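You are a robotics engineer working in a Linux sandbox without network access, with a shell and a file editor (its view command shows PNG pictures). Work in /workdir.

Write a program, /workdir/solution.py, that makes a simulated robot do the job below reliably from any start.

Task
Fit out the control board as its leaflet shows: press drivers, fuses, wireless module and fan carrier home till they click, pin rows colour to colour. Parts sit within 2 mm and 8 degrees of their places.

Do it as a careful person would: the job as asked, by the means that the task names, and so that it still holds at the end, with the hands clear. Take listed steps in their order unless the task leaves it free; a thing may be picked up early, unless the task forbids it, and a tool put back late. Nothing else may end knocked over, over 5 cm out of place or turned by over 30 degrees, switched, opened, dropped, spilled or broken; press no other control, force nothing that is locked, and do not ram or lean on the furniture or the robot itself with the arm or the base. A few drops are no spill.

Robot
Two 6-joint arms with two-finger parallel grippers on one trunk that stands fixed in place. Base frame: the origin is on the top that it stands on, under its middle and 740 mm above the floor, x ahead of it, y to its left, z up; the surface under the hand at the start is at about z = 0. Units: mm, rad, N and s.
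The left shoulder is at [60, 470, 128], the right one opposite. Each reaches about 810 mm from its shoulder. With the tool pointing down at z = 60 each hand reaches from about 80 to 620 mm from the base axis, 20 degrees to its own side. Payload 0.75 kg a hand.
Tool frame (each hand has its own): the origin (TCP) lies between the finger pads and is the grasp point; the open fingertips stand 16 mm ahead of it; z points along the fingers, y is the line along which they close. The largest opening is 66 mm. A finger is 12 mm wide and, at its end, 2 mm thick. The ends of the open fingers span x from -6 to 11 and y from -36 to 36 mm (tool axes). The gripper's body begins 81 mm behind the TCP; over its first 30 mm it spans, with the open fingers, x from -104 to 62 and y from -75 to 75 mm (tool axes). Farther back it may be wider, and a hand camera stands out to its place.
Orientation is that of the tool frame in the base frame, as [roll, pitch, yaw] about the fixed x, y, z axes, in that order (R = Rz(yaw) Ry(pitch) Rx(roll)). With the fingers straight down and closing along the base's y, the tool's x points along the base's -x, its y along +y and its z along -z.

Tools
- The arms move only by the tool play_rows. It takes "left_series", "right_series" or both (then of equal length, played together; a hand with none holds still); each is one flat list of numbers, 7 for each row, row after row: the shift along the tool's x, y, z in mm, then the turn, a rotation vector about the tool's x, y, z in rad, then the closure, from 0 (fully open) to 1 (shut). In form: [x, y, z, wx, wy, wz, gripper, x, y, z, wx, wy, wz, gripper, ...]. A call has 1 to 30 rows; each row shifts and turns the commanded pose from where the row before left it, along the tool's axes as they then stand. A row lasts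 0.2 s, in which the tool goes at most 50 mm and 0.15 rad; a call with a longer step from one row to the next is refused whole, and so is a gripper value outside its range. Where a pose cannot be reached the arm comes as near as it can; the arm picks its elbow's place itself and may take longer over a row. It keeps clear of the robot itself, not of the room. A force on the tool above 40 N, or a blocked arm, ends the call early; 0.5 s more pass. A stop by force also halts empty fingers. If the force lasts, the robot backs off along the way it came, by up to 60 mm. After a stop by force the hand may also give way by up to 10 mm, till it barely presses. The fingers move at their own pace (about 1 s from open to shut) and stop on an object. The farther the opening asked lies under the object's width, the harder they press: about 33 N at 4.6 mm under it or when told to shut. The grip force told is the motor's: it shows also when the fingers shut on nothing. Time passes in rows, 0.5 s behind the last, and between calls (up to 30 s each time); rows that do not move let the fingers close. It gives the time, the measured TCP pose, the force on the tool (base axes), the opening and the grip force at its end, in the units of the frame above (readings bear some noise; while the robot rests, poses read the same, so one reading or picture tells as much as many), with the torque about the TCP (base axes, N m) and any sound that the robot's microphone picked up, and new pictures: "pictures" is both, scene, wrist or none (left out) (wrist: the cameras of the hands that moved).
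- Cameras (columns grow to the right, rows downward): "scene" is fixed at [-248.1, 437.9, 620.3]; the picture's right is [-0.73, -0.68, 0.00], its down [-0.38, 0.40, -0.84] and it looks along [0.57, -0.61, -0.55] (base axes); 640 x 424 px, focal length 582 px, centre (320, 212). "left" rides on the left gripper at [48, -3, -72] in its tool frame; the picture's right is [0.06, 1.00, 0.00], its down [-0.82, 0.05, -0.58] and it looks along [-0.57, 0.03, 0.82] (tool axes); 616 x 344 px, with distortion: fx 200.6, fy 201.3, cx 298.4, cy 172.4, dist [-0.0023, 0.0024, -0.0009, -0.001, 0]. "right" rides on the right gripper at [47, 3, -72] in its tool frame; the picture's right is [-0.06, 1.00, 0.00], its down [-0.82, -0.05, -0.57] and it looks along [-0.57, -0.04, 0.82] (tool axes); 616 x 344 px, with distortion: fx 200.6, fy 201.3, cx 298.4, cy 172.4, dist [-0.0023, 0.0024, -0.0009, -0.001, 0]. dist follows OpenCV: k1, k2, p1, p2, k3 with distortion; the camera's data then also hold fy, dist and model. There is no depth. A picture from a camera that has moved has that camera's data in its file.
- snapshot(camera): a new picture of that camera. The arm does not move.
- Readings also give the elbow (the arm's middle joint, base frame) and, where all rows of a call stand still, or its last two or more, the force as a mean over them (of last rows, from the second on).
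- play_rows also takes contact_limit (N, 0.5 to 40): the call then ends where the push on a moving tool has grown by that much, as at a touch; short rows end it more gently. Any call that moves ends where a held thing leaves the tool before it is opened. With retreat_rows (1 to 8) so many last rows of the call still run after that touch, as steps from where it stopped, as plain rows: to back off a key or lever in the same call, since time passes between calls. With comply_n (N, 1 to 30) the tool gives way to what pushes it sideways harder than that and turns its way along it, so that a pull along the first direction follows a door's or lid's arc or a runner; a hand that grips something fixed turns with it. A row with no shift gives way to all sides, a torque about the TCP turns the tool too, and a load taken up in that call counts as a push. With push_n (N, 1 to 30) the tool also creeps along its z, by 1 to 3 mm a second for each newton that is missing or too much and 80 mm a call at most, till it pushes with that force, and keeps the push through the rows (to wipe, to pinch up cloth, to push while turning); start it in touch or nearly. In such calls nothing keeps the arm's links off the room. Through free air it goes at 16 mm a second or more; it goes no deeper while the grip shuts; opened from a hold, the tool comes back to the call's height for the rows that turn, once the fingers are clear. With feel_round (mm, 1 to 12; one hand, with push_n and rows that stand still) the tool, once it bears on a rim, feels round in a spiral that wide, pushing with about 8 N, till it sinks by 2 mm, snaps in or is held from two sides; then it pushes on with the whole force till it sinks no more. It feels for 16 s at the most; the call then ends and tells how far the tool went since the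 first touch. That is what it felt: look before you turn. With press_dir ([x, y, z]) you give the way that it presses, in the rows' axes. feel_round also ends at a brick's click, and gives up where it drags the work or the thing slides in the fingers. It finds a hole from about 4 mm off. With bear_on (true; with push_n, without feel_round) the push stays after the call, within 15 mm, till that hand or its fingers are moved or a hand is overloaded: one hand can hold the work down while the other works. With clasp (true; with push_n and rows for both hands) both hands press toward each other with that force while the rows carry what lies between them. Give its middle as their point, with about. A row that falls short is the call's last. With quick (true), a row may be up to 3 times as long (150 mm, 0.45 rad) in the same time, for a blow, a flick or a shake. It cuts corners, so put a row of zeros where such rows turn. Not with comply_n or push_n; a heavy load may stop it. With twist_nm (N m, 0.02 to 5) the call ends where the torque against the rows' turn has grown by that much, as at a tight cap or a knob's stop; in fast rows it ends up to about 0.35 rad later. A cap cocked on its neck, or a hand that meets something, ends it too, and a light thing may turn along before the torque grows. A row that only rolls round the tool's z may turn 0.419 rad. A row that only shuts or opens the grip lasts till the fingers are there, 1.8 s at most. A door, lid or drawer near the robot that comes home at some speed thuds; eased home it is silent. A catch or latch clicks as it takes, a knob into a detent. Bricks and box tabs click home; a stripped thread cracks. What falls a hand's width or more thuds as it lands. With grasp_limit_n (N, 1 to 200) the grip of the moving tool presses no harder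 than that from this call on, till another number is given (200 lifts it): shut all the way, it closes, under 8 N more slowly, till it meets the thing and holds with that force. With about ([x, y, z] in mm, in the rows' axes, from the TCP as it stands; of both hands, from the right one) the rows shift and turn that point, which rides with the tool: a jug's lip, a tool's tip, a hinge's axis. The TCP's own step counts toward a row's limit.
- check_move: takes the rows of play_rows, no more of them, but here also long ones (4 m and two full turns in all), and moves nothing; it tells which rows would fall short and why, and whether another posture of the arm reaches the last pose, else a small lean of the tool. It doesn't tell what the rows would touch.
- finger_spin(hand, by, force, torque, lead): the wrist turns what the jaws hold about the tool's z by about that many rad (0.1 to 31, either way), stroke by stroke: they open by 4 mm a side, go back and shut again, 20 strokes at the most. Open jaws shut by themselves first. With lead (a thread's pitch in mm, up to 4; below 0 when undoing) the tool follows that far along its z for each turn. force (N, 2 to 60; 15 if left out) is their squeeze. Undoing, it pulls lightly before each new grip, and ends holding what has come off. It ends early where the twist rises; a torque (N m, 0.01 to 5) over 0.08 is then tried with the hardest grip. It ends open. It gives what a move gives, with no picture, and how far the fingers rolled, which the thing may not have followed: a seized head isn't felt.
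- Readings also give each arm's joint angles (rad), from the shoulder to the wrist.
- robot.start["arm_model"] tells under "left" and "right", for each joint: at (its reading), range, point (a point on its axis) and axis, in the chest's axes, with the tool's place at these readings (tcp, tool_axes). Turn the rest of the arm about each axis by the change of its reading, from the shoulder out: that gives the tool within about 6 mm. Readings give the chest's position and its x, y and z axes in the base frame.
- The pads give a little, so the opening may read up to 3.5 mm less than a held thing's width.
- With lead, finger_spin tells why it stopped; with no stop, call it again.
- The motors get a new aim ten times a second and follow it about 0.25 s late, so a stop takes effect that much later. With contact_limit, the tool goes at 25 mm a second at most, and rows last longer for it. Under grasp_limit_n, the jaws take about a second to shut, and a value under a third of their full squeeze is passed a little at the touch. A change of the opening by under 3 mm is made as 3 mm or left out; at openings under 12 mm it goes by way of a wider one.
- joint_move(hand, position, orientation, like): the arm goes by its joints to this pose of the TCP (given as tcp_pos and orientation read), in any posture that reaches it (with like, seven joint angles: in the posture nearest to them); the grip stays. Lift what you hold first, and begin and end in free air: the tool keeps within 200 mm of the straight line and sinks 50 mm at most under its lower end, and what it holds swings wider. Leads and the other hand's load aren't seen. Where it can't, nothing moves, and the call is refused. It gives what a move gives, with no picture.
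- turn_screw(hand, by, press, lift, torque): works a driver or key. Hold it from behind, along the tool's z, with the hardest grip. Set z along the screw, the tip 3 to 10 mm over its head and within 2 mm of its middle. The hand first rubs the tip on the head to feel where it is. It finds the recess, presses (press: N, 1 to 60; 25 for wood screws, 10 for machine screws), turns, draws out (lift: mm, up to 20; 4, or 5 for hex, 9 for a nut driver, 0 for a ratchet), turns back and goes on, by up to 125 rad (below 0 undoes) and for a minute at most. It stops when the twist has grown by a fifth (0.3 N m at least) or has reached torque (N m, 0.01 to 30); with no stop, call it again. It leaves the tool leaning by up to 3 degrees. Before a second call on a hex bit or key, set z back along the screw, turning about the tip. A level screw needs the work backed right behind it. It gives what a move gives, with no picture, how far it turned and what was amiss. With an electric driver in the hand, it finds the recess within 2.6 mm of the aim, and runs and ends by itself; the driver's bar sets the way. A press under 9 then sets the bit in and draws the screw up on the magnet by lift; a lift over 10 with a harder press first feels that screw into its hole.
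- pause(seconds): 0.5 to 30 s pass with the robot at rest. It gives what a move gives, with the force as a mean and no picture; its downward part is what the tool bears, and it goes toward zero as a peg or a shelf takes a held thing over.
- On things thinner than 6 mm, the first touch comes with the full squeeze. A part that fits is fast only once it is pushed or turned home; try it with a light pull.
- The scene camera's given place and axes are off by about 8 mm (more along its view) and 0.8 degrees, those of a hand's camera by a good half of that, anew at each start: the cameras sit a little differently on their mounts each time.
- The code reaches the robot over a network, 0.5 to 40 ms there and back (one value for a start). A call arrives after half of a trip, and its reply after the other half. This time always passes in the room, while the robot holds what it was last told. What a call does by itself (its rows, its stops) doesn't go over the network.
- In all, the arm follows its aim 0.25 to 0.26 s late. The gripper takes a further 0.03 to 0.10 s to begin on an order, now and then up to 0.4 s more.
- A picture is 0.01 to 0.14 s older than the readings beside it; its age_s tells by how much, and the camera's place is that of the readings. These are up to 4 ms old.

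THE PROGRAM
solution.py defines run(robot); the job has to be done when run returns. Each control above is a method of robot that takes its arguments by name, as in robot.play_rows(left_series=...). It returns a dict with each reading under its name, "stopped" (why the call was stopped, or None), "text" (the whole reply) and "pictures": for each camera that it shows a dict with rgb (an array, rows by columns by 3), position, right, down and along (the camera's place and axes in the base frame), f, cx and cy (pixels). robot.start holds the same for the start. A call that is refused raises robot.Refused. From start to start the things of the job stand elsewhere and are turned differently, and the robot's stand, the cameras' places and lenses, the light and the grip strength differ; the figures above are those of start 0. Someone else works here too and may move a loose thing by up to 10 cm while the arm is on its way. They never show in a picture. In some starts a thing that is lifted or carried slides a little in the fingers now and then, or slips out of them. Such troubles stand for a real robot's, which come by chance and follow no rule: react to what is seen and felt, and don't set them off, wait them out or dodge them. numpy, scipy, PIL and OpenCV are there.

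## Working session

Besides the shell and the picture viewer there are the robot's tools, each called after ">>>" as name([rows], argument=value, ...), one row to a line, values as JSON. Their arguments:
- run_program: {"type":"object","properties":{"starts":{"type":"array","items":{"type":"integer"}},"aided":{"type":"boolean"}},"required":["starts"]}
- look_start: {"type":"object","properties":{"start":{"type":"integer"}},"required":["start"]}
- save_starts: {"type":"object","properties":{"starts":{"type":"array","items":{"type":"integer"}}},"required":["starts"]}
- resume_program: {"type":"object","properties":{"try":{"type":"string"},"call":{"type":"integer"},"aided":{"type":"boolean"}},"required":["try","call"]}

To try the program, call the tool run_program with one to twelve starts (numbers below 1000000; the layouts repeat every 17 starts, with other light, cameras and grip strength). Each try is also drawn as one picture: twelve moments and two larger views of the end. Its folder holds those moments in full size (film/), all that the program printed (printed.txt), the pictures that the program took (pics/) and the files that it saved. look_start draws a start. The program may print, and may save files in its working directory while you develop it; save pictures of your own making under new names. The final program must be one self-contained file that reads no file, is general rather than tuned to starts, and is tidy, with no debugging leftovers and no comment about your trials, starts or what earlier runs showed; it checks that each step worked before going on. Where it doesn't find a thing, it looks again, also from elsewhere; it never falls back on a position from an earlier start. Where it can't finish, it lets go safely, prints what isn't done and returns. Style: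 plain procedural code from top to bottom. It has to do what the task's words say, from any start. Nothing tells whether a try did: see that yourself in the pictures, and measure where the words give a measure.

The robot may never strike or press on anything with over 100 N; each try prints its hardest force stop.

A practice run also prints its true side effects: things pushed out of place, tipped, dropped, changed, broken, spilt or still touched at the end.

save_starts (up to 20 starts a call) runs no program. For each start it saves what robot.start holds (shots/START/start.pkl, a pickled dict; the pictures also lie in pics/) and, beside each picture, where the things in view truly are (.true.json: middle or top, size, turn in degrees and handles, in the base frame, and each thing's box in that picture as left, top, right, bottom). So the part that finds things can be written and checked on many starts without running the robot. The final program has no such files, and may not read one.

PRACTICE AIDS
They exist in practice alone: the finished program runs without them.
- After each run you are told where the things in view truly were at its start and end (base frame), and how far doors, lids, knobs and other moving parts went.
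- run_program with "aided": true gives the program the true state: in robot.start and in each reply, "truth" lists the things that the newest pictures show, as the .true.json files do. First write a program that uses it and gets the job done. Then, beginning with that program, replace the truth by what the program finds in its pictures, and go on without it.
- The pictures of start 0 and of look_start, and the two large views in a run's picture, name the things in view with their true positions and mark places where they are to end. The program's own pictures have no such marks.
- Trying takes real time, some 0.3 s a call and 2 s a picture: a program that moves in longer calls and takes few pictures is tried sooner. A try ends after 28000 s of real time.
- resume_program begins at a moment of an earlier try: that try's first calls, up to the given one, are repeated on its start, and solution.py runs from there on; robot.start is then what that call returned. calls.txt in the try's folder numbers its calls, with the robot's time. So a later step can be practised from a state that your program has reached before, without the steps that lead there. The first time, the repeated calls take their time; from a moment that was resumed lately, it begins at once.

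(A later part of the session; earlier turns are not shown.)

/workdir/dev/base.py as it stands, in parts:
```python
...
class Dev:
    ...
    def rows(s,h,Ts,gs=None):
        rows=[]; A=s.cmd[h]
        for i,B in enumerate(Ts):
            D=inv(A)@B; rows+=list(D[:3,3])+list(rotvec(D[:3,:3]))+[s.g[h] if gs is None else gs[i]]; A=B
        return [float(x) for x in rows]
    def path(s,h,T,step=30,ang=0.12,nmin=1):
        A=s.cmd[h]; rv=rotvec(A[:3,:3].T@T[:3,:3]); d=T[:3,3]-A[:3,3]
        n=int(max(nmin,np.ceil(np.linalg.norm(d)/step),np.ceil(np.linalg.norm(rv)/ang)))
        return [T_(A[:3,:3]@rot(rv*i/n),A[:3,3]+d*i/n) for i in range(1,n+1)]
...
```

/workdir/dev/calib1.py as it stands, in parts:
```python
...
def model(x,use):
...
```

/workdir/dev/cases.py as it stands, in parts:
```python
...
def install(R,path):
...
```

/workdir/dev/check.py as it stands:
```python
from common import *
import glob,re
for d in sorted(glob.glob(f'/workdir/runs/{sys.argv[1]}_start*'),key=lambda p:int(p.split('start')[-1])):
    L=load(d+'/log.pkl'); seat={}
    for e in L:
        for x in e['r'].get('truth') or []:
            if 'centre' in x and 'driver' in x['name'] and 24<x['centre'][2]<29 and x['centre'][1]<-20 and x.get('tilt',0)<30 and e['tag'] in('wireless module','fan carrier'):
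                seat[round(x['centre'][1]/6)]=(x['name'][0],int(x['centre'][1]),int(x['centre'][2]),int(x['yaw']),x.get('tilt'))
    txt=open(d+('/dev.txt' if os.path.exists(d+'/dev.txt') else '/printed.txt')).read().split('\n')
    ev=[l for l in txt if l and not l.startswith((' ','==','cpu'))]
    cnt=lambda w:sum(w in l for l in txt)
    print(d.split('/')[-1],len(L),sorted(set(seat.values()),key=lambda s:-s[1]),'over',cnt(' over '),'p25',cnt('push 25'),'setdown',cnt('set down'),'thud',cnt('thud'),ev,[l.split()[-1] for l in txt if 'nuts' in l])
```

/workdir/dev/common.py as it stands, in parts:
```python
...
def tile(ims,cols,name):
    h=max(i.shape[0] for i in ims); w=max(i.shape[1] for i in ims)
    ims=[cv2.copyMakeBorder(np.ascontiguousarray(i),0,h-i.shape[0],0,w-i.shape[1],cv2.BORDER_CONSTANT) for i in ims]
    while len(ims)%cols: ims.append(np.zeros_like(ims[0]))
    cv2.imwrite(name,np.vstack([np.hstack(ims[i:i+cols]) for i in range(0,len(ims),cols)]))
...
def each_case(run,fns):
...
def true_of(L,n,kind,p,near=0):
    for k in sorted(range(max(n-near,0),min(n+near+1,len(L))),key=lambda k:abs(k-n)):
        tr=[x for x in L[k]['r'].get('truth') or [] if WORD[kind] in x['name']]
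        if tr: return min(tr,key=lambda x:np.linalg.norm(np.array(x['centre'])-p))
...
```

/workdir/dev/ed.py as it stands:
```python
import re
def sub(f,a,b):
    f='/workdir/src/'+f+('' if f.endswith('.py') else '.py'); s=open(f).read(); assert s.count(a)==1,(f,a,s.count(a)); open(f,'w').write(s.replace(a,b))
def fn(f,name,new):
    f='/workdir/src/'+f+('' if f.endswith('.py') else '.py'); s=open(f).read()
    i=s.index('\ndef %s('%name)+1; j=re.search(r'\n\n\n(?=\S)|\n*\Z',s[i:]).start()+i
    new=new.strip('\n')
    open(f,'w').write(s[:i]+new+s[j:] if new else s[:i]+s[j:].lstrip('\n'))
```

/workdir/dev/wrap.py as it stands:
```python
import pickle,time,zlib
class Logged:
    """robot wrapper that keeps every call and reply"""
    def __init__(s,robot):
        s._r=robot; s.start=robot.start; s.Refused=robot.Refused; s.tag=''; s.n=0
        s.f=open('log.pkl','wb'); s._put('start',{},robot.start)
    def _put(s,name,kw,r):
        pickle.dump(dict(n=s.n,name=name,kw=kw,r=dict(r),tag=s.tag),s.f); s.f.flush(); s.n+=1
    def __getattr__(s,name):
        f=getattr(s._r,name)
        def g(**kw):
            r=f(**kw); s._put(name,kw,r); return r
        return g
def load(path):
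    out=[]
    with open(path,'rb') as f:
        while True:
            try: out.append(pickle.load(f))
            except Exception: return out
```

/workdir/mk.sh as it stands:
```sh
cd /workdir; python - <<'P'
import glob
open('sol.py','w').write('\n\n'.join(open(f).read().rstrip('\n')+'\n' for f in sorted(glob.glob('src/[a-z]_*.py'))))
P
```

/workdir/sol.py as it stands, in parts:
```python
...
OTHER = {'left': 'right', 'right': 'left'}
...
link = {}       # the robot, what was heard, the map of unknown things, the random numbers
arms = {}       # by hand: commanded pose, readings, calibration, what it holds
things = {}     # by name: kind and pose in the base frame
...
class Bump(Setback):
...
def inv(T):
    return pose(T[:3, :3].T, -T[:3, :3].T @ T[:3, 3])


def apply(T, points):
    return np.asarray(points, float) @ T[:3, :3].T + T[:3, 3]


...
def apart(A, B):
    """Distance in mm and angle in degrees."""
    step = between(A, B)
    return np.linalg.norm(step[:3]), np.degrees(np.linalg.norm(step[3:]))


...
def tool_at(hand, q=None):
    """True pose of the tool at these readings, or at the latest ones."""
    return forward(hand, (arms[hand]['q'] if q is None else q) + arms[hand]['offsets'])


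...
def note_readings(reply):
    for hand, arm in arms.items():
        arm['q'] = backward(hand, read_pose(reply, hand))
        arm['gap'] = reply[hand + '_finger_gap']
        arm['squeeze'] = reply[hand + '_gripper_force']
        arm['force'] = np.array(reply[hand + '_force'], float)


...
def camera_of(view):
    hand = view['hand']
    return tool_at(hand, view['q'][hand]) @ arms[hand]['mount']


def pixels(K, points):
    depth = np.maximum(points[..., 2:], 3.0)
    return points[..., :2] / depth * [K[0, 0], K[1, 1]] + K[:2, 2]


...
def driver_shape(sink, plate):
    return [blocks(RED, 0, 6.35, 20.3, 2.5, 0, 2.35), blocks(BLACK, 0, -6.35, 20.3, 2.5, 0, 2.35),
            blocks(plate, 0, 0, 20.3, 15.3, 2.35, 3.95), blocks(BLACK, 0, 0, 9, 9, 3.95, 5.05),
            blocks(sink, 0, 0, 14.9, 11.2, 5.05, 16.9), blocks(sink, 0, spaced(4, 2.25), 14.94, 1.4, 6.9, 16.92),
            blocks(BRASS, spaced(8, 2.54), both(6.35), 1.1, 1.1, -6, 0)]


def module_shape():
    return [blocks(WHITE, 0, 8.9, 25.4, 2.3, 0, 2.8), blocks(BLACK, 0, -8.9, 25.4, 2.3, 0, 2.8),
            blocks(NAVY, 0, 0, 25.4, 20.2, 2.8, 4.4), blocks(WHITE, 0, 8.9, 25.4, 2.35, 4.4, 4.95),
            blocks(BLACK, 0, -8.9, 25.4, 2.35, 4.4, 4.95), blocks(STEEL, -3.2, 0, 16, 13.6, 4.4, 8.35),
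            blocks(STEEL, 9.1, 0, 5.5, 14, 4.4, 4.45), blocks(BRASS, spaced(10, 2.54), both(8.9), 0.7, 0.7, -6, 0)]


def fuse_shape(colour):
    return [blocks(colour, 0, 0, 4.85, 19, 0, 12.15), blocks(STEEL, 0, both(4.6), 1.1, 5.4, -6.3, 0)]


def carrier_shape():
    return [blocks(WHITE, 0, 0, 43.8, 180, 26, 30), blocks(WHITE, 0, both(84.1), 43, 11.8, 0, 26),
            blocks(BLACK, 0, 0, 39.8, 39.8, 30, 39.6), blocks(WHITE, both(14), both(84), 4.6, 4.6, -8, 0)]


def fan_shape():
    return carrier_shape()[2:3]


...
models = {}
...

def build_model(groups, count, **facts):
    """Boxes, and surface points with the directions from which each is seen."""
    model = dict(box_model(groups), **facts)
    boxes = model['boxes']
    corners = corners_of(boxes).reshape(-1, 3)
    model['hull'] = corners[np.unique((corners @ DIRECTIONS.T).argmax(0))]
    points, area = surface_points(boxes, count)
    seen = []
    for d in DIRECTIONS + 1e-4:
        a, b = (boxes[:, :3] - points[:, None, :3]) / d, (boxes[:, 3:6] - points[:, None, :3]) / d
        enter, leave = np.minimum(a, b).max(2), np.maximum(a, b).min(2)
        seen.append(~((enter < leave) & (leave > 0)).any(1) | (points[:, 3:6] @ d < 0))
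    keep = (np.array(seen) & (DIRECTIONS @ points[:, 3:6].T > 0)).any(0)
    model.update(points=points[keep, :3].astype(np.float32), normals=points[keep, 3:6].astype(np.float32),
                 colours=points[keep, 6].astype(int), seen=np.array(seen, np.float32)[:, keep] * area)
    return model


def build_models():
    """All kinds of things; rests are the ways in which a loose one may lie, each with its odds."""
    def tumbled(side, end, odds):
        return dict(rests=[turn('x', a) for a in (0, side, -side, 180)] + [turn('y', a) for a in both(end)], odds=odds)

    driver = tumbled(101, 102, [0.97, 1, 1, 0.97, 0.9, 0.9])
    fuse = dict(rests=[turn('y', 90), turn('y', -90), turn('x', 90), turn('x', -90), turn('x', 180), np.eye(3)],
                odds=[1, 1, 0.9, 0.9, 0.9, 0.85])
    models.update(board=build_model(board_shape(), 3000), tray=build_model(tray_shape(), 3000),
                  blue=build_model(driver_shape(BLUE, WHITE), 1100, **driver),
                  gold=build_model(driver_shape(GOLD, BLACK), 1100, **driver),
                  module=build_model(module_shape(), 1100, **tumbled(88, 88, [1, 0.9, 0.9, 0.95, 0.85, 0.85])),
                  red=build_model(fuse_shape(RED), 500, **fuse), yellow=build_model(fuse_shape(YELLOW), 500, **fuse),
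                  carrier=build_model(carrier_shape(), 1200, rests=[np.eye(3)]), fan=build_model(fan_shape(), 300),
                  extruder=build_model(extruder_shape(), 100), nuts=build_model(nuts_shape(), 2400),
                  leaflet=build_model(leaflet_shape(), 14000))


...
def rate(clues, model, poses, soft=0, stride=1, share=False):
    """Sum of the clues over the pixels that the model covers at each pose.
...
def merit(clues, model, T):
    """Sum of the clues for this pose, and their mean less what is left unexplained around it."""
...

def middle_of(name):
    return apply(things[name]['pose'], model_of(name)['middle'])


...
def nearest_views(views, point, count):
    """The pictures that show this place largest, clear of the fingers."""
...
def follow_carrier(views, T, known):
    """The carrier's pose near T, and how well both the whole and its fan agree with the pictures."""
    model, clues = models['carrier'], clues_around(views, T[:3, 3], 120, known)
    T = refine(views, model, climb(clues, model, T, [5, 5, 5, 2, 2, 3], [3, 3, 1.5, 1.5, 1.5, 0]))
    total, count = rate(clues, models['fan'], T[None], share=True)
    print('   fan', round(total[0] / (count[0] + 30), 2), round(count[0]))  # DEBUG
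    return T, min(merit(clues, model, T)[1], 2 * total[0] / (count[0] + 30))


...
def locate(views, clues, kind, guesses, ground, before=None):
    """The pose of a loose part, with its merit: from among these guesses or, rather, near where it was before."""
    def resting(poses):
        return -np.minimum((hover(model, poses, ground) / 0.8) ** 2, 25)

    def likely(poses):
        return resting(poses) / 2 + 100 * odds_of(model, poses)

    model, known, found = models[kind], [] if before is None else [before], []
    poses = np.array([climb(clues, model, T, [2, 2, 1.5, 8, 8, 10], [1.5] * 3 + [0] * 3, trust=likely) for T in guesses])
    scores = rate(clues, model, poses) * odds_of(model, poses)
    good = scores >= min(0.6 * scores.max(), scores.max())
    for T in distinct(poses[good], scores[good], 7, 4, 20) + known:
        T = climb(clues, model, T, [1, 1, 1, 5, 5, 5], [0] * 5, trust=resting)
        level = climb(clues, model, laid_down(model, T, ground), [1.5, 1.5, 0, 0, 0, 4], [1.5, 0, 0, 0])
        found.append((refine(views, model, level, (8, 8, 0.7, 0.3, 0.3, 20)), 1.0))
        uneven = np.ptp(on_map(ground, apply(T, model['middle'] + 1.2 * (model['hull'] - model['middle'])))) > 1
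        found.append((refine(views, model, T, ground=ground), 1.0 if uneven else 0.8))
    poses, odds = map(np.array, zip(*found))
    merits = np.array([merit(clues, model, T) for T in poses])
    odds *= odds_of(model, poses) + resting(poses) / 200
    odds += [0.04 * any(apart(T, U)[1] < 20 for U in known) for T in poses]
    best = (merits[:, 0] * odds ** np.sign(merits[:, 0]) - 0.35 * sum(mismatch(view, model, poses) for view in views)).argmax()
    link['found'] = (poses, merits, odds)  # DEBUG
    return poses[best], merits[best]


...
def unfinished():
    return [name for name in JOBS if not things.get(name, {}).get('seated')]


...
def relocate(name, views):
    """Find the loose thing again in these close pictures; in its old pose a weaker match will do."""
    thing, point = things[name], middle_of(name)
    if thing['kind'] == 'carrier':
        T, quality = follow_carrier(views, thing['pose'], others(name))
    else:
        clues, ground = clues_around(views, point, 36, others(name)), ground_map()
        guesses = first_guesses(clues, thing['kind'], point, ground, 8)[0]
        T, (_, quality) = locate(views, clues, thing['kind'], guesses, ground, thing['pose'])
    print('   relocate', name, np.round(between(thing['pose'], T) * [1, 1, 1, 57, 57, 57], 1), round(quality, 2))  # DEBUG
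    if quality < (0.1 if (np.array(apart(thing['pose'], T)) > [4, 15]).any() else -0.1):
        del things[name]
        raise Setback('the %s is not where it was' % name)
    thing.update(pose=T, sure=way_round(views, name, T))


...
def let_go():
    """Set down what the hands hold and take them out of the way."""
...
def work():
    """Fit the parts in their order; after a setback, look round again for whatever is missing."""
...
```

```bash
cd /workdir/dev; cp ../sol.py sol_old.py; cat > e5.py <<'EOF'
from ed import *
fn('b_models','fan_shape','')
sub('c_see','''def build_model(groups, count, **facts):
    """Boxes, and surface points with the directions from which each is seen."""''','''def build_model(groups, count, telling=None, **facts):
    """Boxes, and surface points with the directions from which each is seen; those of the telling colour also apart."""''')
sub('c_see','''    model.update(points=points[keep, :3].astype(np.float32), normals=points[keep, 3:6].astype(np.float32),
                 colours=points[keep, 6].astype(int), seen=np.array(seen, np.float32)[:, keep] * area)
    return model
''','''    every, mark = (dict(model, points=points[some, :3].astype(np.float32), normals=points[some, 3:6].astype(np.float32),
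                        colours=points[some, 6].astype(int), seen=np.array(seen, np.float32)[:, some] * area)
                   for some in (keep, keep & (points[:, 6] == telling)))
    return dict(every, mark=mark)
''')
sub('c_see','''                  blue=build_model(driver_shape(BLUE, WHITE), 1100, **driver),
                  gold=build_model(driver_shape(GOLD, BLACK), 1100, **driver),
                  module=build_model(module_shape(), 1100, **tumbled(88, 88, [1, 0.9, 0.9, 0.95, 0.85, 0.85])),
                  red=build_model(fuse_shape(RED), 500, **fuse), yellow=build_model(fuse_shape(YELLOW), 500, **fuse),
                  carrier=build_model(carrier_shape(), 1200, rests=[np.eye(3)]), fan=build_model(fan_shape(), 300),
''','''                  blue=build_model(driver_shape(BLUE, WHITE), 1100, BLUE, **driver),
                  gold=build_model(driver_shape(GOLD, BLACK), 1100, GOLD, **driver),
                  module=build_model(module_shape(), 1100, NAVY, **tumbled(88, 88, [1, 0.9, 0.9, 0.95, 0.85, 0.85])),
                  red=build_model(fuse_shape(RED), 500, RED, **fuse),
                  yellow=build_model(fuse_shape(YELLOW), 500, YELLOW, **fuse),
                  carrier=build_model(carrier_shape(), 1500, BLACK, rests=[np.eye(3)]),
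''')
sub('e_find','''def middle_of(name):''','''def marked(clues, model, T):
    """The mean of the clues where the model's telling colour ought to show; negative where it is hardly in view."""
    total, count = rate(clues, model['mark'], T[None], share=True)
    return (total[0] - 8) / (count[0] + 20)


def middle_of(name):''')
sub('e_find','''    total, count = rate(clues, models['fan'], T[None], share=True)
    print('   fan', round(total[0] / (count[0] + 30), 2), round(count[0]))  # DEBUG
    return T, min(merit(clues, model, T)[1], 2 * total[0] / (count[0] + 30))
''','''    return T, min(merit(clues, model, T)[1], 2 * marked(clues, model, T))
''')
sub('e_find','''    return poses[best], merits[best]
''','''    return poses[best], merits[best] + [0, min(marked(clues, model, poses[best]) + 0.1, 0)]
''')
EOF
python e5.py; sh ../mk.sh
cat > t78.py <<'EOF'
# relocate regression: quality now, pose change against what was found in the run
from common import *
import glob,io,contextlib
part=int(sys.argv[1]); kinds=sys.argv[2].split(','); rows=[]
runs=[p.split('/')[-2] for p in sorted(glob.glob('/workdir/runs/*/cases.pkl')) if int(p.split('/')[-2][:3])>=int(sys.argv[3])]
for run in runs[part::2]:
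  for c,(name,views),L in each_case(run,['relocate']):
    kind=things[name]['kind']
    if kind not in kinds: continue
    buf=io.StringIO()
    try:
        with contextlib.redirect_stdout(buf): relocate(name,views)
    except Setback: pass
    q=float(buf.getvalue().split()[-1]); was=c['after'][1].get(name); now=things.get(name)
    d=apart(was['pose'],now['pose']) if was and now else None
    rows.append(q if now else None)
    if (was is None)!=(now is None) or d and (d[0]>1.5 or d[1]>6) or now and q<0.2: print(run,c['n'],name,q,was is not None,now is not None,d and np.round(d,1),flush=True)
print(len(rows),np.percentile([r for r in rows if r is not None],[0,5,50]))
EOF
(python t78.py 0 module,carrier,gold 24 & python t78.py 1 module,carrier,gold 24; wait) 2>&1 | sort
```

```text
024_start19 445 fan carrier -1.45 True False None
024_start22 403 fan carrier -0.44 True False None
024_start22 404 fan carrier -0.57 True False None
024_start22 405 fan carrier -0.57 True False None
024_start22 428 fan carrier -0.55 True False None
024_start22 429 fan carrier -0.66 True False None
024_start22 430 fan carrier -0.69 True False None
024_start22 449 fan carrier -0.58 True False None
024_start22 450 fan carrier -0.53 True False None
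024_start22 451 fan carrier -0.55 True False None
024_start22 559 fan carrier -0.58 True False None
024_start22 560 fan carrier -0.55 True False None
024_start22 561 fan carrier -0.5 True False None
024_start22 582 fan carrier -0.44 True False None
024_start22 583 fan carrier -0.56 True False None
024_start22 584 fan carrier -0.56 True False None
024_start22 585 fan carrier -0.59 True False None
024_start22 604 fan carrier -0.56 True False None
024_start22 605 fan carrier -0.51 True False None
024_start22 606 fan carrier -0.56 True False None
024_start26 120 driver E 0.55 True True [ 0.7 17. ]
031_start173 278 wireless module 0.09 True False None
031_start173 280 wireless module 0.25 True True [1.6 3.8]
032_start182 307 wireless module -0.06 True False None
032_start182 308 wireless module -0.02 True False None
032_start182 327 wireless module 0.03 True False None
125 [0.2  0.25 0.58]
136 [0.26 0.32 0.49]
```

```bash
cd /workdir; grep -B2 "slipped" runs/*/dev.txt runs/*/printed.txt 2>/dev/null | cut -c1-230 | head -70; cat dev/wrap.py
```

```text
runs/020_start4/dev.txt-   gap right 18.0 19 29.8 [-11.9 -11.8   0. ]
runs/020_start4/dev.txt-   STOPPED right stopped in row 6 (right hand): the held thing left the tool; the commanded pose is now the measured one 0.0 [-5.  -4.8 -2.2]
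runs/020_start4/dev.txt:10 A fuse: it slipped from the right hand
--
runs/020_start5/dev.txt-   set down right [178.   1.   2.] [-0. -0. -1.]
runs/020_start5/dev.txt-   STOPPED right stopped in row 7 (right hand): the held thing left the tool; the commanded pose is now the measured one 0.0 [-4.5 -7.8 -2.6]
runs/020_start5/dev.txt:10 A fuse: it slipped from the right hand
--
runs/021_start11/dev.txt-   gap left 17.6 19 33.1 [-0.1  1.8  3.5]
runs/021_start11/dev.txt-   STOPPED left stopped in row 17 (left hand): the held thing left the tool; the commanded pose is now the measured one 0.0 [0.1 0.3 1.5]
runs/021_start11/dev.txt:10 A fuse: it slipped from the left hand
--
runs/024_start22/dev.txt-   set down right [ 325. -405.    8.] [ 0.    0.34 -0.94]
runs/024_start22/dev.txt-   STOPPED right stopped in row 5 (right hand): the held thing left the tool; the commanded pose is now the measured one 0.0 [-2.  -1.4 -0.5]
runs/024_start22/dev.txt:right hand: it slipped from the right hand
--
runs/024_start22/dev.txt-   set down right [ 325. -390.    8.] [-0.    0.48 -0.88]
runs/024_start22/dev.txt-   STOPPED right stopped in row 4 (right hand): the held thing left the tool; the commanded pose is now the measured one 0.0 [-1.9 -0.2 -0.6]
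runs/024_start22/dev.txt:right hand: it slipped from the right hand
--
runs/028_start172/dev.txt-   gap right 39.1 39.8 33.2 [2.3 1.7 9.5]
runs/028_start172/dev.txt-   STOPPED right stopped in row 8 (right hand): the held thing left the tool; the commanded pose is now the measured one 0.0 [-4.9 -4.2 -2.4]
runs/028_start172/dev.txt:fan carrier: it slipped from the right hand
--
runs/031_start176/dev.txt-   gap left 18.0 19 29.6 [-14.7  15.7  -0.2]
runs/031_start176/dev.txt-   STOPPED left stopped in row 1 (left hand): the held thing left the tool; the commanded pose is now the measured one 0.0 [-2.5  1.  -0.3]
runs/031_start176/dev.txt:20 A fuse: it slipped from the left hand
--
runs/031_start176/dev.txt-   gap right 24.4 25.4 30.5 [1.8 2.1 8.1]
runs/031_start176/dev.txt-   STOPPED right stopped in row 12 (right hand): the held thing left the tool; the commanded pose is now the measured one 0.0 [2.6 3.2 0.8]
runs/031_start176/dev.txt:wireless module: it slipped from the right hand
--
runs/032_start184/dev.txt-   gap right 24.1 25.4 32.8 [ 0.5 -0.1  9.9]
runs/032_start184/dev.txt-   STOPPED right stopped in row 11 (right hand): the held thing left the tool; the commanded pose is now the measured one 0.0 [ 1.1  1.4 -2.4]
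runs/032_start184/dev.txt:wireless module: it slipped from the right hand
--
runs/032_start184/dev.txt-   gap right 38.8 39.8 32.7 [-0.3 -0.9  5.9]
runs/032_start184/dev.txt-   STOPPED right stopped in row 6 (right hand): the held thing left the tool; the commanded pose is now the measured one 0.0 [-1.6 -0.7 -0.8]
runs/032_start184/dev.txt:fan carrier: it slipped from the right hand
import pickle,time,zlib
class Logged:
    """robot wrapper that keeps every call and reply"""
    def __init__(s,robot):
        s._r=robot; s.start=robot.start; s.Refused=robot.Refused; s.tag=''; s.n=0
        s.f=open('log.pkl','wb'); s._put('start',{},robot.start)
    def _put(s,name,kw,r):
        pickle.dump(dict(n=s.n,name=name,kw=kw,r=dict(r),tag=s.tag),s.f); s.f.flush(); s.n+=1
    def __getattr__(s,name):
        f=getattr(s._r,name)
        def g(**kw):
            r=f(**kw); s._put(name,kw,r); return r
        return g
def load(path):
    out=[]
    with open(path,'rb') as f:
        while True:
            try: out.append(pickle.load(f))
            except Exception: return out
```

```bash
cd /workdir; cat >> dev/devrun.py <<'EOF'
class Dropper(Logged):
    """practice only: lets go of a carried part now and then, to try the recovery"""
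    def setup(s,odds,most):
        s.odds=odds; s.most=dict(most); s.rng=np.random.default_rng(int(abs(s.start['left_tcp_pos'][0])*1000)+int(time.time())%1000); s.dropped={}
    def play_rows(s,**kw):
        hand='left' if 'left_series' in kw else 'right'; rows=np.array(kw[hand+'_series']).reshape(-1,7); h=arms[hand]['holds']
        drop=False
        if h and len(rows)>=7 and set(kw)<={hand+'_series','pictures'} and not arms[OTHER[hand]]['holds'] and not h.get('tried') and 'lifted' in h:
            h['tried']=True; n=h['name']; kind=h['kind']
            if s.dropped.get(n,0)<s.most.get(kind,1) and s.rng.random()<s.odds.get(kind,s.odds['*']):
                drop=True; s.dropped[n]=s.dropped.get(n,0)+1
                k=int(s.rng.integers(3,len(rows)-1)); rows=rows[:k+1].copy(); rows[k-1:,6]=max(1-(h['width']+14)/66,0); kw[hand+'_series']=rows.ravel().tolist(); kw['pictures']='none'
        if h and tool_at(hand)[2,3]>0 and len(rows)>2: h['lifted']=True
        r=dict(s._r.play_rows(**kw))
        if drop:
            r['stopped']='the held thing left the tool (DROP %d)'%k; print('   DROP',h['name'],np.round(r[hand+'_tcp_pos']))
        s._put('play_rows',kw,r); return r
def dropping(robot,odds,most={},state=None):
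    so=sys.stdout; sys.stdout=open('dev.txt','w',buffering=1)
    import cases; R=Dropper(robot); R.setup(odds,most); cases.install(R,'cases.pkl'); link['hook']=hook
    if state:
        a,t,c,n=pickle.load(open(state,'rb')); link.update(robot=R,random=np.random.default_rng(0),clutter=c,clicks=0,misses=0,doubtful=[],blocked=[]); arms.update(a); things.update(t); note_readings(robot.start)
        build_models(); work(); let_go(); print('unfinished',unfinished())
    else: sol.run(R)
    import resource; print('cpu %.0f mem %.0f'%(time.process_time(),resource.getrusage(0).ru_maxrss/1e3)); sys.stdout=so
EOF
cat > solution.py <<'EOF'
import sys; sys.path[:0]=['/workdir','/workdir/dev']
import devrun
def run(robot): devrun.dropping(robot,{'*':0.35,'carrier':1.0},{'carrier':2})
EOF
```

```text
(no output)
```

>>> run_program(starts=[185,186,187,188,189,190], aided=true)

```text
start 185: the program ran to its end; ended at 1942 s after 600 calls; force stops 0; side effects: none; picture: runs/033_start185/film.png
truly, at the start (base frame, mm): blue motor driver middle [325.0, 212.0, 7.0], turned -155.0 degrees; blue motor driver middle [155.0, 74.0, 7.0], turned -69.0 degrees; blue motor driver middle [241.0, -211.0, 7.0], turned -163.0 degrees; gold motor driver middle [425.0, 4.0, 7.0], turned -113.0 degrees; red fuse middle [426.0, 139.0, 3.0], turned 119.0 degrees; yellow fuse middle [243.0, 151.0, 3.0], turned -150.0 degrees; wireless module middle [418.0, -170.0, 7.0], turned -43.0 degrees; fan carrier middle [296.0, -374.0, 24.0], turned -99.0 degrees; spare gear middle [331.0, 284.0, 25.0], turned -90.0 degrees; board leaflet middle [598.0, -67.0, 133.0], turned -89.0 degrees; cover nut middle [331.0, 428.0, 97.0], turned -90.0 degrees; extruder cover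 middle [331.0, 474.0, 85.0], turned -90.0 degrees; stripped gear middle [331.0, 463.0, 68.0], turned -84.0 degrees; cover nut middle [331.0, 518.0, 97.0], turned -90.0 degrees
truly, at the end (base frame, mm): blue motor driver middle [349.0, -143.0, 26.0], turned -90.0 degrees; blue motor driver middle [349.0, -110.0, 25.0], turned -90.0 degrees; blue motor driver middle [349.0, -75.0, 25.0], turned -90.0 degrees; gold motor driver middle [349.0, -178.0, 25.0], turned -91.0 degrees; red fuse middle [304.0, -74.0, 23.0], turned 90.0 degrees; yellow fuse middle [304.0, -110.0, 23.0], turned 90.0 degrees; wireless module middle [305.0, -172.0, 21.0], turned -90.0 degrees; fan carrier middle [491.0, -225.0, 24.0], turned -88.0 degrees; cover nut middle [331.0, 428.0, 97.0], turned -90.0 degrees; extruder cover middle [331.0, 474.0, 85.0], turned -90.0 degrees; spare gear middle [331.0, 284.0, 25.0], turned -90.0 degrees; stripped gear middle [331.0, 463.0, 68.0], turned -84.0 degrees; cover nut middle [331.0, 518.0, 97.0], turned -90.0 degrees

start 186: the program ran to its end; ended at 2373 s after 750 calls; force stops 0; side effects: none; picture: runs/033_start186/film.png
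truly, at the start (base frame, mm): blue motor driver middle [38.0, 129.0, 7.0], turned 55.0 degrees; blue motor driver middle [395.0, 241.0, 7.0], turned 172.0 degrees; blue motor driver middle [197.0, 53.0, 7.0], turned -159.0 degrees; gold motor driver middle [449.0, 182.0, 7.0], turned 177.0 degrees; red fuse middle [359.0, -32.0, 3.0], turned 31.0 degrees; yellow fuse middle [368.0, 74.0, 3.0], turned -116.0 degrees; wireless module middle [379.0, -116.0, 7.0], turned -30.0 degrees; fan carrier middle [292.0, -217.0, 24.0], turned -19.0 degrees; spare gear middle [281.0, 234.0, 25.0], turned -90.0 degrees; board leaflet middle [534.0, -212.0, 133.0], turned -90.0 degrees; cover nut middle [281.0, 378.0, 97.0], turned -90.0 degrees; stripped gear middle [281.0, 413.0, 68.0], turned -84.0 degrees; extruder cover middle [281.0, 424.0, 85.0], turned -90.0 degrees; cover nut middle [281.0, 468.0, 97.0], turned -90.0 degrees; extruder leaflet middle [585.0, 424.0, 133.0], turned -90.0 degrees
truly, at the end (base frame, mm): blue motor driver middle [299.0, -160.0, 25.0], turned -90.0 degrees; blue motor driver middle [299.0, -193.0, 26.0], turned -89.0 degrees; blue motor driver middle [299.0, -126.0, 25.0], turned -90.0 degrees; gold motor driver middle [299.0, -228.0, 25.0], turned -90.0 degrees; red fuse middle [254.0, -124.0, 23.0], turned 90.0 degrees; yellow fuse middle [254.0, -160.0, 23.0], turned 90.0 degrees; wireless module middle [255.0, -223.0, 21.0], turned -90.0 degrees; fan carrier middle [350.0, -298.0, 24.0], turned 10.0 degrees; cover nut middle [281.0, 378.0, 97.0], turned -90.0 degrees; extruder cover middle [281.0, 424.0, 85.0], turned -90.0 degrees; stripped gear middle [281.0, 413.0, 68.0], turned -84.0 degrees; cover nut middle [281.0, 468.0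, 97.0], turned -90.0 degrees; spare gear middle [281.0, 234.0, 25.0], turned -90.0 degrees; board leaflet middle [538.0, -212.0, 133.0], turned -90.0 degrees; extruder leaflet middle [585.0, 424.0, 133.0], turned -90.0 degrees

start 187: the program ran to its end; ended at 2529 s after 720 calls; force stops 0; side effects: none; picture: runs/033_start187/film.png
truly, at the start (base frame, mm): blue motor driver middle [349.0, 172.0, 7.0], turned 131.0 degrees; blue motor driver middle [338.0, 102.0, 12.0], turned 83.0 degrees; blue motor driver middle [422.0, 72.0, 7.0], turned 20.0 degrees; gold motor driver middle [379.0, -125.0, 7.0], turned 155.0 degrees; red fuse middle [151.0, 50.0, 3.0], turned 58.0 degrees; yellow fuse middle [380.0, 122.0, 3.0], turned -27.0 degrees; wireless module middle [369.0, -2.0, 7.0], turned -88.0 degrees; fan carrier middle [307.0, -359.0, 24.0], turned 28.0 degrees; spare gear middle [281.0, 234.0, 25.0], turned -90.0 degrees; cover nut middle [281.0, 379.0, 97.0], turned -90.0 degrees; extruder cover middle [281.0, 424.0, 85.0], turned -90.0 degrees; stripped gear middle [281.0, 413.0, 68.0], turned -84.0 degrees; board leaflet middle [568.0, -166.0, 133.0], turned -87.0 degrees; extruder leaflet middle [585.0, 424.0, 133.0], turned -90.0 degrees
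truly, at the end (base frame, mm): blue motor driver middle [299.0, -125.0, 25.0], turned -90.0 degrees; blue motor driver middle [299.0, -193.0, 25.0], turned -90.0 degrees; blue motor driver middle [299.0, -159.0, 25.0], turned -90.0 degrees; gold motor driver middle [299.0, -227.0, 25.0], turned -90.0 degrees; red fuse middle [254.0, -124.0, 23.0], turned 90.0 degrees; yellow fuse middle [254.0, -160.0, 23.0], turned -90.0 degrees; wireless module middle [256.0, -222.0, 21.0], turned -90.0 degrees; fan carrier middle [392.0, -301.0, 24.0], turned 71.0 degrees; extruder cover middle [281.0, 424.0, 85.0], turned -90.0 degrees; spare gear middle [281.0, 234.0, 25.0], turned -90.0 degrees; extruder leaflet middle [585.0, 424.0, 133.0], turned -90.0 degrees; board leaflet middle [568.0, -166.0, 133.0], turned -87.0 degrees

start 188: the program ran to its end; ended at 1190 s after 458 calls; force stops 0; side effects: none; picture: runs/033_start188/film.png
truly, at the start (base frame, mm): blue motor driver middle [153.0, 74.0, 7.0], turned -175.0 degrees; blue motor driver middle [376.0, -240.0, 7.0], turned -145.0 degrees; blue motor driver middle [175.0, -58.0, 7.0], turned -100.0 degrees; gold motor driver middle [369.0, -97.0, 7.0], turned 141.0 degrees; red fuse middle [388.0, 113.0, 3.0], turned 90.0 degrees; yellow fuse middle [431.0, 187.0, 3.0], turned 172.0 degrees; wireless module middle [201.0, 28.0, 7.0], turned 84.0 degrees; fan carrier middle [143.0, -232.0, 24.0], turned -48.0 degrees; spare gear middle [281.0, 234.0, 25.0], turned -90.0 degrees; board leaflet middle [547.0, -138.0, 133.0], turned -99.0 degrees; cover nut middle [281.0, 379.0, 97.0], turned -90.0 degrees; extruder cover middle [281.0, 424.0, 85.0], turned -90.0 degrees; stripped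 gear middle [281.0, 413.0, 68.0], turned -84.0 degrees; cover nut middle [281.0, 469.0, 97.0], turned -90.0 degrees; extruder leaflet middle [585.0, 424.0, 133.0], turned -90.0 degrees
truly, at the end (base frame, mm): blue motor driver middle [299.0, -125.0, 26.0], turned -90.0 degrees; red fuse middle [254.0, -125.0, 23.0], turned 90.0 degrees; yellow fuse middle [254.0, -160.0, 23.0], turned 90.0 degrees; wireless module middle [256.0, -222.0, 21.0], turned -90.0 degrees; fan carrier middle [299.0, -176.0, 32.0], turned 90.0 degrees; cover nut middle [281.0, 379.0, 97.0], turned -90.0 degrees; extruder cover middle [281.0, 424.0, 85.0], turned -90.0 degrees; spare gear middle [281.0, 234.0, 25.0], turned -90.0 degrees; extruder leaflet middle [585.0, 424.0, 133.0], turned -90.0 degrees; board leaflet middle [547.0, -138.0, 133.0], turned -99.0 degrees

start 189: the program ran to its end; ended at 1944 s after 615 calls; force stops 0; side effects: none; picture: runs/033_start189/film.png
truly, at the start (base frame, mm): blue motor driver middle [190.0, 152.0, 7.0], turned 27.0 degrees; blue motor driver middle [252.0, -21.0, 7.0], turned 129.0 degrees; blue motor driver middle [438.0, 158.0, 7.0], turned -90.0 degrees; gold motor driver middle [438.0, -160.0, 7.0], turned 92.0 degrees; red fuse middle [464.0, -89.0, 3.0], turned -102.0 degrees; yellow fuse middle [200.0, -76.0, 3.0], turned -41.0 degrees; wireless module middle [430.0, 102.0, 7.0], turned 123.0 degrees; fan carrier middle [386.0, -299.0, 24.0], turned -124.0 degrees; spare gear middle [331.0, 284.0, 25.0], turned -90.0 degrees; cover nut middle [331.0, 428.0, 97.0], turned -90.0 degrees; extruder cover middle [331.0, 474.0, 85.0], turned -90.0 degrees; stripped gear middle [331.0, 463.0,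 68.0], turned -84.0 degrees; board leaflet middle [615.0, -104.0, 133.0], turned -94.0 degrees; extruder leaflet middle [635.0, 474.0, 133.0], turned -90.0 degrees
truly, at the end (base frame, mm): blue motor driver middle [349.0, -109.0, 25.0], turned -90.0 degrees; blue motor driver middle [349.0, -75.0, 26.0], turned -91.0 degrees; blue motor driver middle [349.0, -143.0, 26.0], turned -90.0 degrees; gold motor driver middle [349.0, -177.0, 26.0], turned -90.0 degrees; red fuse middle [304.0, -74.0, 23.0], turned 90.0 degrees; wireless module middle [305.0, -172.0, 21.0], turned -90.0 degrees; fan carrier middle [194.0, -119.0, 22.0], turned -113.0 degrees; extruder cover middle [331.0, 474.0, 85.0], turned -90.0 degrees; spare gear middle [331.0, 284.0, 25.0], turned -90.0 degrees; cover nut middle [331.0, 518.0, 97.0], turned -90.0 degrees

start 190: the program ran to its end; ended at 2400 s after 727 calls; force stops 1, the hardest at 70 N; side effects: none; picture: runs/033_start190/film.png
truly, at the start (base frame, mm): blue motor driver middle [413.0, 16.0, 7.0], turned 66.0 degrees; blue motor driver middle [152.0, 54.0, 7.0], turned -49.0 degrees; blue motor driver middle [411.0, 101.0, 7.0], turned 135.0 degrees; gold motor driver middle [137.0, -88.0, 7.0], turned 76.0 degrees; red fuse middle [206.0, 170.0, 3.0], turned 74.0 degrees; yellow fuse middle [311.0, -69.0, 9.0], turned 42.0 degrees; wireless module middle [336.0, 10.0, 11.0], turned 126.0 degrees; fan carrier middle [387.0, -164.0, 24.0], turned -73.0 degrees; spare gear middle [281.0, 234.0, 25.0], turned -90.0 degrees; cover nut middle [281.0, 379.0, 97.0], turned -90.0 degrees; board leaflet middle [570.0, -143.0, 133.0], turned -88.0 degrees; extruder cover middle [281.0, 424.0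, 85.0], turned -90.0 degrees; stripped gear middle [281.0, 413.0, 68.0], turned -84.0 degrees; cover nut middle [281.0, 469.0, 97.0], turned -90.0 degrees; extruder leaflet middle [585.0, 424.0, 133.0], turned -90.0 degrees
truly, at the end (base frame, mm): blue motor driver middle [300.0, -159.0, 26.0], turned -90.0 degrees; blue motor driver middle [300.0, -125.0, 26.0], turned -90.0 degrees; blue motor driver middle [300.0, -193.0, 26.0], turned -90.0 degrees; gold motor driver middle [300.0, -227.0, 25.0], turned -90.0 degrees; red fuse middle [254.0, -124.0, 23.0], turned -90.0 degrees; yellow fuse middle [254.0, -160.0, 23.0], turned -90.0 degrees; wireless module middle [255.0, -222.0, 21.0], turned -90.0 degrees; fan carrier middle [219.0, -283.0, 26.0], turned -17.0 degrees; extruder leaflet middle [585.0, 424.0, 133.0], turned -90.0 degrees; board leaflet middle [570.0, -143.0, 133.0], turned -88.0 degrees
```

```bash
cd /workdir/dev; python check.py 033 | cut -c1-900 | sed 's/it slipped from the/slip/g; s/is not where it was/moved/g'; cat > t79.py <<'EOF'
from common import *
import glob
for d in sorted(glob.glob(f'/workdir/runs/{sys.argv[1]}_start*')):
    L=load(d+'/log.pkl'); last=None; print(d)
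    for e in L:
        if 'DROP' in (e['r'].get('stopped') or '') and e['tag']=='fan carrier': print('   DROP',e['n'],np.round(e['r']['right_tcp_pos']))
        for x in e['r'].get('truth') or []:
            if 'carrier' in x['name'] and e['r']['right_finger_gap']>45:
                k=(x['centre'],x['yaw'],x.get('tilt'),x.get('foot_top_z'))
                if last is None or np.abs(np.array(k[0])-last[0]).max()>3: print('  ',e['n'],k); last=k
EOF
python t79.py 033
```

```text
033_start185 601 [('b', -75, 25, -90, 0), ('b', -110, 25, -90, 0), ('b', -143, 26, -90, 0), ('g', -178, 25, -91, 1)] over 7 p25 0 setdown 1 thud 0 ['driver X: the driver X moved', 'driver X: slip right hand', 'driver Z: slip left hand', 'driver E: slip left hand', '10 A fuse: slip left hand', 'fan carrier: slip right hand', 'fan carrier: the grip missed', 'fan carrier: it is not to be seen', 'fan carrier: the grip missed', 'fan carrier: it is not to be seen', 'fan carrier: the grip missed', 'fan carrier: it is not to be seen', 'fan carrier: the grip missed', 'not done: fan carrier'] ['0.49]']
033_start186 751 [('b', -126, 25, -90, 0), ('b', -160, 25, -90, 0), ('b', -193, 26, -89, 1), ('g', -228, 25, -90, 0)] over 11 p25 0 setdown 2 thud 1 ['driver X: the driver X moved', 'driver Y: slip left hand', 'driver Y: slip right hand', 'driver E: the grip missed', 'driver E: the grip missed', 'driver E: the grip missed', 'driver E: the grip missed', '10 A fuse: slip left hand', 'wireless module: the grip missed', 'wireless module: the grip missed', 'wireless module: the grip missed', 'fan carrier: the grip missed', 'fan carrier: the grip missed', 'fan carrier: the grip missed', 'fan carrier: the grip missed', 'fan carrier: the grip missed', 'fan carrier: it is not to be seen', 'fan carrier: it is not to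 be seen', 'fan carrier: it is not to be seen', 'not done: fan carrier'] ['0.43]']
033_start187 721 [('b', -125, 25, -90, 0), ('b', -159, 25, -90, 0), ('b', -193, 25, -90, 0), ('g', -227, 25, -90, 0)] over 8 p25 0 setdown 1 thud 2 ['driver X: slip left hand', 'driver Y: slip left hand', 'driver Z: slip left hand', 'driver E: slip right hand', '20 A fuse: slip left hand', 'wireless module: slip right hand', 'wireless module: slip right hand', 'wireless module: the wireless module moved', 'wireless module: no way to grip the wireless module', 'fan carrier: slip right hand', 'fan carrier: it is not to be seen', 'fan carrier: it is not to be seen', 'fan carrier: it is not to be seen', 'fan carrier: it is not to be seen', 'fan carrier: it is not to be seen', 'fan carrier: it is not to be seen', 'fan carrier: it is not to be seen', 'not done: 
033_start188 459 [('b', -125, 26, -90, 0), ('b', -159, 26, -90, 0), ('b', -193, 26, -90, 0), ('g', -227, 25, -90, 0)] over 8 p25 0 setdown 3 thud 1 ['driver X: slip left hand', 'driver Y: slip left hand', 'driver Z: slip right hand', '10 A fuse: slip left hand', 'wireless module: slip right hand', 'fan carrier: slip right hand', 'fan carrier: slip right hand', 'all parts are home'] ['0.47]']
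033_start189 616 [('b', -75, 26, -91, 0), ('b', -109, 25, -90, 0), ('b', -143, 26, -90, 0), ('g', -177, 26, -90, 0)] over 7 p25 0 setdown 3 thud 0 ['driver X: slip left hand', 'driver Y: slip right hand', 'driver Y: slip right hand', '20 A fuse: slip left hand', 'wireless module: slip right hand', 'wireless module: it sits badly in the fingers', 'fan carrier: slip right hand', 'fan carrier: the fan carrier moved', 'fan carrier: the fan carrier moved', 'fan carrier: the fan carrier moved', 'fan carrier: the fan carrier moved', 'fan carrier: it is not to be seen', 'fan carrier: it is not to be seen', 'fan carrier: the fan carrier moved', 'not done: fan carrier'] [']']
033_start190 728 [('b', -125, 26, -90, 1), ('b', -159, 26, -90, 1), ('b', -193, 26, -90, 0), ('g', -227, 25, -90, 0)] over 9 p25 0 setdown 2 thud 0 ['driver E: slip left hand', '10 A fuse: slip left hand', '10 A fuse: the 10 A fuse moved', 'wireless module: slip right hand', 'wireless module: it sits badly in the fingers', 'fan carrier: slip right hand', 'fan carrier: the fan carrier moved', 'fan carrier: the fan carrier moved', 'fan carrier: the fan carrier moved', 'fan carrier: it is not to be seen', 'right hand: no free way', 'fan carrier: the driver E is not in its place', 'fan carrier: it is not to be seen', 'fan carrier: it is not to be seen', 'fan carrier: it is not to be seen', 'not done: fan carrier'] ['0.47]']
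/workdir/runs/033_start185
   0 ([296.0, -374.0, 24.0], -99.0, 0, [0.0, 48.0])Traceback (most recent call last):
  File "/workdir/dev/t79.py", line 8, in <module>
    if 'carrier' in x['name'] and e['r']['right_finger_gap']>45:
                                  ~~~~~~^^^^^^^^^^^^^^^^^^^^
KeyError: 'right_finger_gap'
```

```bash
cd /workdir/dev; sed -i "s/e\['r'\]\['right_finger_gap'\]>45/e['r'].get('right_finger_gap',0)>45/" t79.py; python t79.py 033
```

```text
/workdir/runs/033_start185
   0 ([296.0, -374.0, 24.0], -99.0, 0, [0.0, 48.0])
   DROP 378 [ 349. -128.  138.]
   378 ([436.0, -206.0, 26.0], -117.0, 174, [-7.0, 59.0])
   410 ([446.0, -212.0, 24.0], -110.0, 180, [0.0, 48.0])
   469 ([460.0, -222.0, 24.0], -106.0, 180, [0.0, 48.0])
   598 ([491.0, -225.0, 24.0], -88.0, 180, [0.0, 48.0])
/workdir/runs/033_start186
   0 ([292.0, -217.0, 24.0], -19.0, 0, [0.0, 48.0])
   103 ([348.0, -268.0, 29.0], -17.0, 173, [-6.0, 63.0])
   188 ([352.0, -253.0, 32.0], -18.0, 171, [0.0, 63.0])
   225 ([354.0, -235.0, 34.0], -11.0, 173, [6.0, 63.0])
   249 ([351.0, -256.0, 31.0], -10.0, 173, [-1.0, 62.0])
   500 ([351.0, -273.0, 27.0], -3.0, 173, [-6.0, 61.0])
   509 ([350.0, -278.0, 28.0], -3.0, 169, [-2.0, 58.0])
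   530 ([347.0, -293.0, 24.0], 0.0, 180, [0.0, 48.0])
   582 ([350.0, -289.0, 24.0], 7.0, 180, [0.0, 48.0])
   639 ([350.0, -297.0, 24.0], 10.0, 180, [0.0, 48.0])
/workdir/runs/033_start187
   0 ([307.0, -359.0, 24.0], 28.0, 0, [0.0, 48.0])
   DROP 517 [ 314. -223.  146.]
   517 ([395.0, -302.0, 24.0], 73.0, 179, [-2.0, 50.0])
/workdir/runs/033_start188
   0 ([143.0, -232.0, 24.0], -48.0, 0, [0.0, 48.0])
   DROP 405 [ 291. -176.  140.]
   405 ([283.0, -171.0, 27.0], 24.0, 2, [0.0, 54.0])
   DROP 426 [ 289. -172.  140.]
   456 ([299.0, -176.0, 32.0], 90.0, 0, [8.0, 56.0])
/workdir/runs/033_start189
   0 ([386.0, -299.0, 24.0], -124.0, 0, [0.0, 48.0])
   DROP 452 [ 350. -124.   96.]
   452 ([194.0, -119.0, 22.0], -113.0, 90, [0.0, 44.0])
/workdir/runs/033_start190
   0 ([387.0, -164.0, 24.0], -73.0, 0, [0.0, 48.0])
   DROP 428 [ 324. -160.  142.]
   428 ([338.0, -201.0, 39.0], -13.0, 90, [0.0, 77.0])
   444 ([342.0, -193.0, 42.0], -13.0, 71, [-3.0, 87.0])
   445 ([338.0, -200.0, 33.0], -5.0, 76, [-2.0, 68.0])
   529 ([219.0, -283.0, 26.0], -17.0, 173, [0.0, 53.0])
```

```bash
cd /workdir/dev; cat > t80.py <<'EOF'
from common import *
ims=[]
for run,n0 in (('033_start185',380),('033_start187',518),('033_start189',453),('033_start190',429),('033_start186',104)):
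  for c,args,L in each_case(run,['find_loose_things']):
    if c['n']<n0: continue
    views=args[0]; p=np.array(true_of(L,c['n'],'carrier',np.zeros(3),6)['centre'],float)
    for v in nearest_views(views,p,3):
        uv=pixels(v['K'],apply(inv(camera_of(v)),p)).astype(int); lo=np.clip(uv-[130,100],0,[616-260,344-200]); 
        ims.append(v['rgb'][lo[1]:lo[1]+200,lo[0]:lo[0]+260,::-1][::-1,::-1])
    break
tile(ims,3,'/workdir/v/a.png')
EOF
python t80.py; cd ..; grep -n -A42 "DROP fan" runs/033_start190/dev.txt | grep -v " carrier \[" | cut -c1-220; grep -n -B6 -A6 "passed its limit" runs/033_start190/dev.txt | cut -c1-200
```

```text
280-   STOPPED right the held thing left the tool (DROP 15) 54.1 [9.3 9.7 2.1]
281-fan carrier: it slipped from the right hand
282-== fan carrier 1 call 429 cpu 255
293-   grip right seat 0 0.0 5 [ 0.04 -0.03 -1.  ] [ 329. -204.   68.]
295-fan carrier: the fan carrier is not where it was
296-== fan carrier 2 call 454 cpu 298
307-   grip right seat 0 0.0 5 [ 0.01 -0.02 -1.  ] [ 333. -207.   50.]
309-fan carrier: the fan carrier is not where it was
310-== fan carrier 3 call 479 cpu 334
321-   grip right seat 0 0.0 5 [-0.   -0.04 -1.  ] [ 332. -206.   50.]
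330-   carrier [ 351. -210.] 0.35 0.04
331-   carrier [ 324. -206.] 0.32 0.12
332-   carrier [270. 171.] 0.31 -0.38
333-   carrier [307. 283.] 0.26 -1.66
334-   carrier [-71.   0.] 0.23 -0.8
335-   HEARD ['heard: pop']
336:   STOPPED right stopped in row 19 (right hand): the force on the tool passed its limit at 70 N (the readings are from after the stop); the commanded pose is now the measured one 66.0 [7.8 2.6 7.3
337-   carrier [ 444. -196.] 0.43 -1.28
338-   carrier [ 425. -192.] 0.37 -1.17
339-   carrier [ 553. -152.] 0.34 -0.14
340-   carrier [ 326. -207.] 0.33 0.1
341-   carrier [266. 175.] 0.31 -0.27
342-fan carrier: it is not to be seen
```

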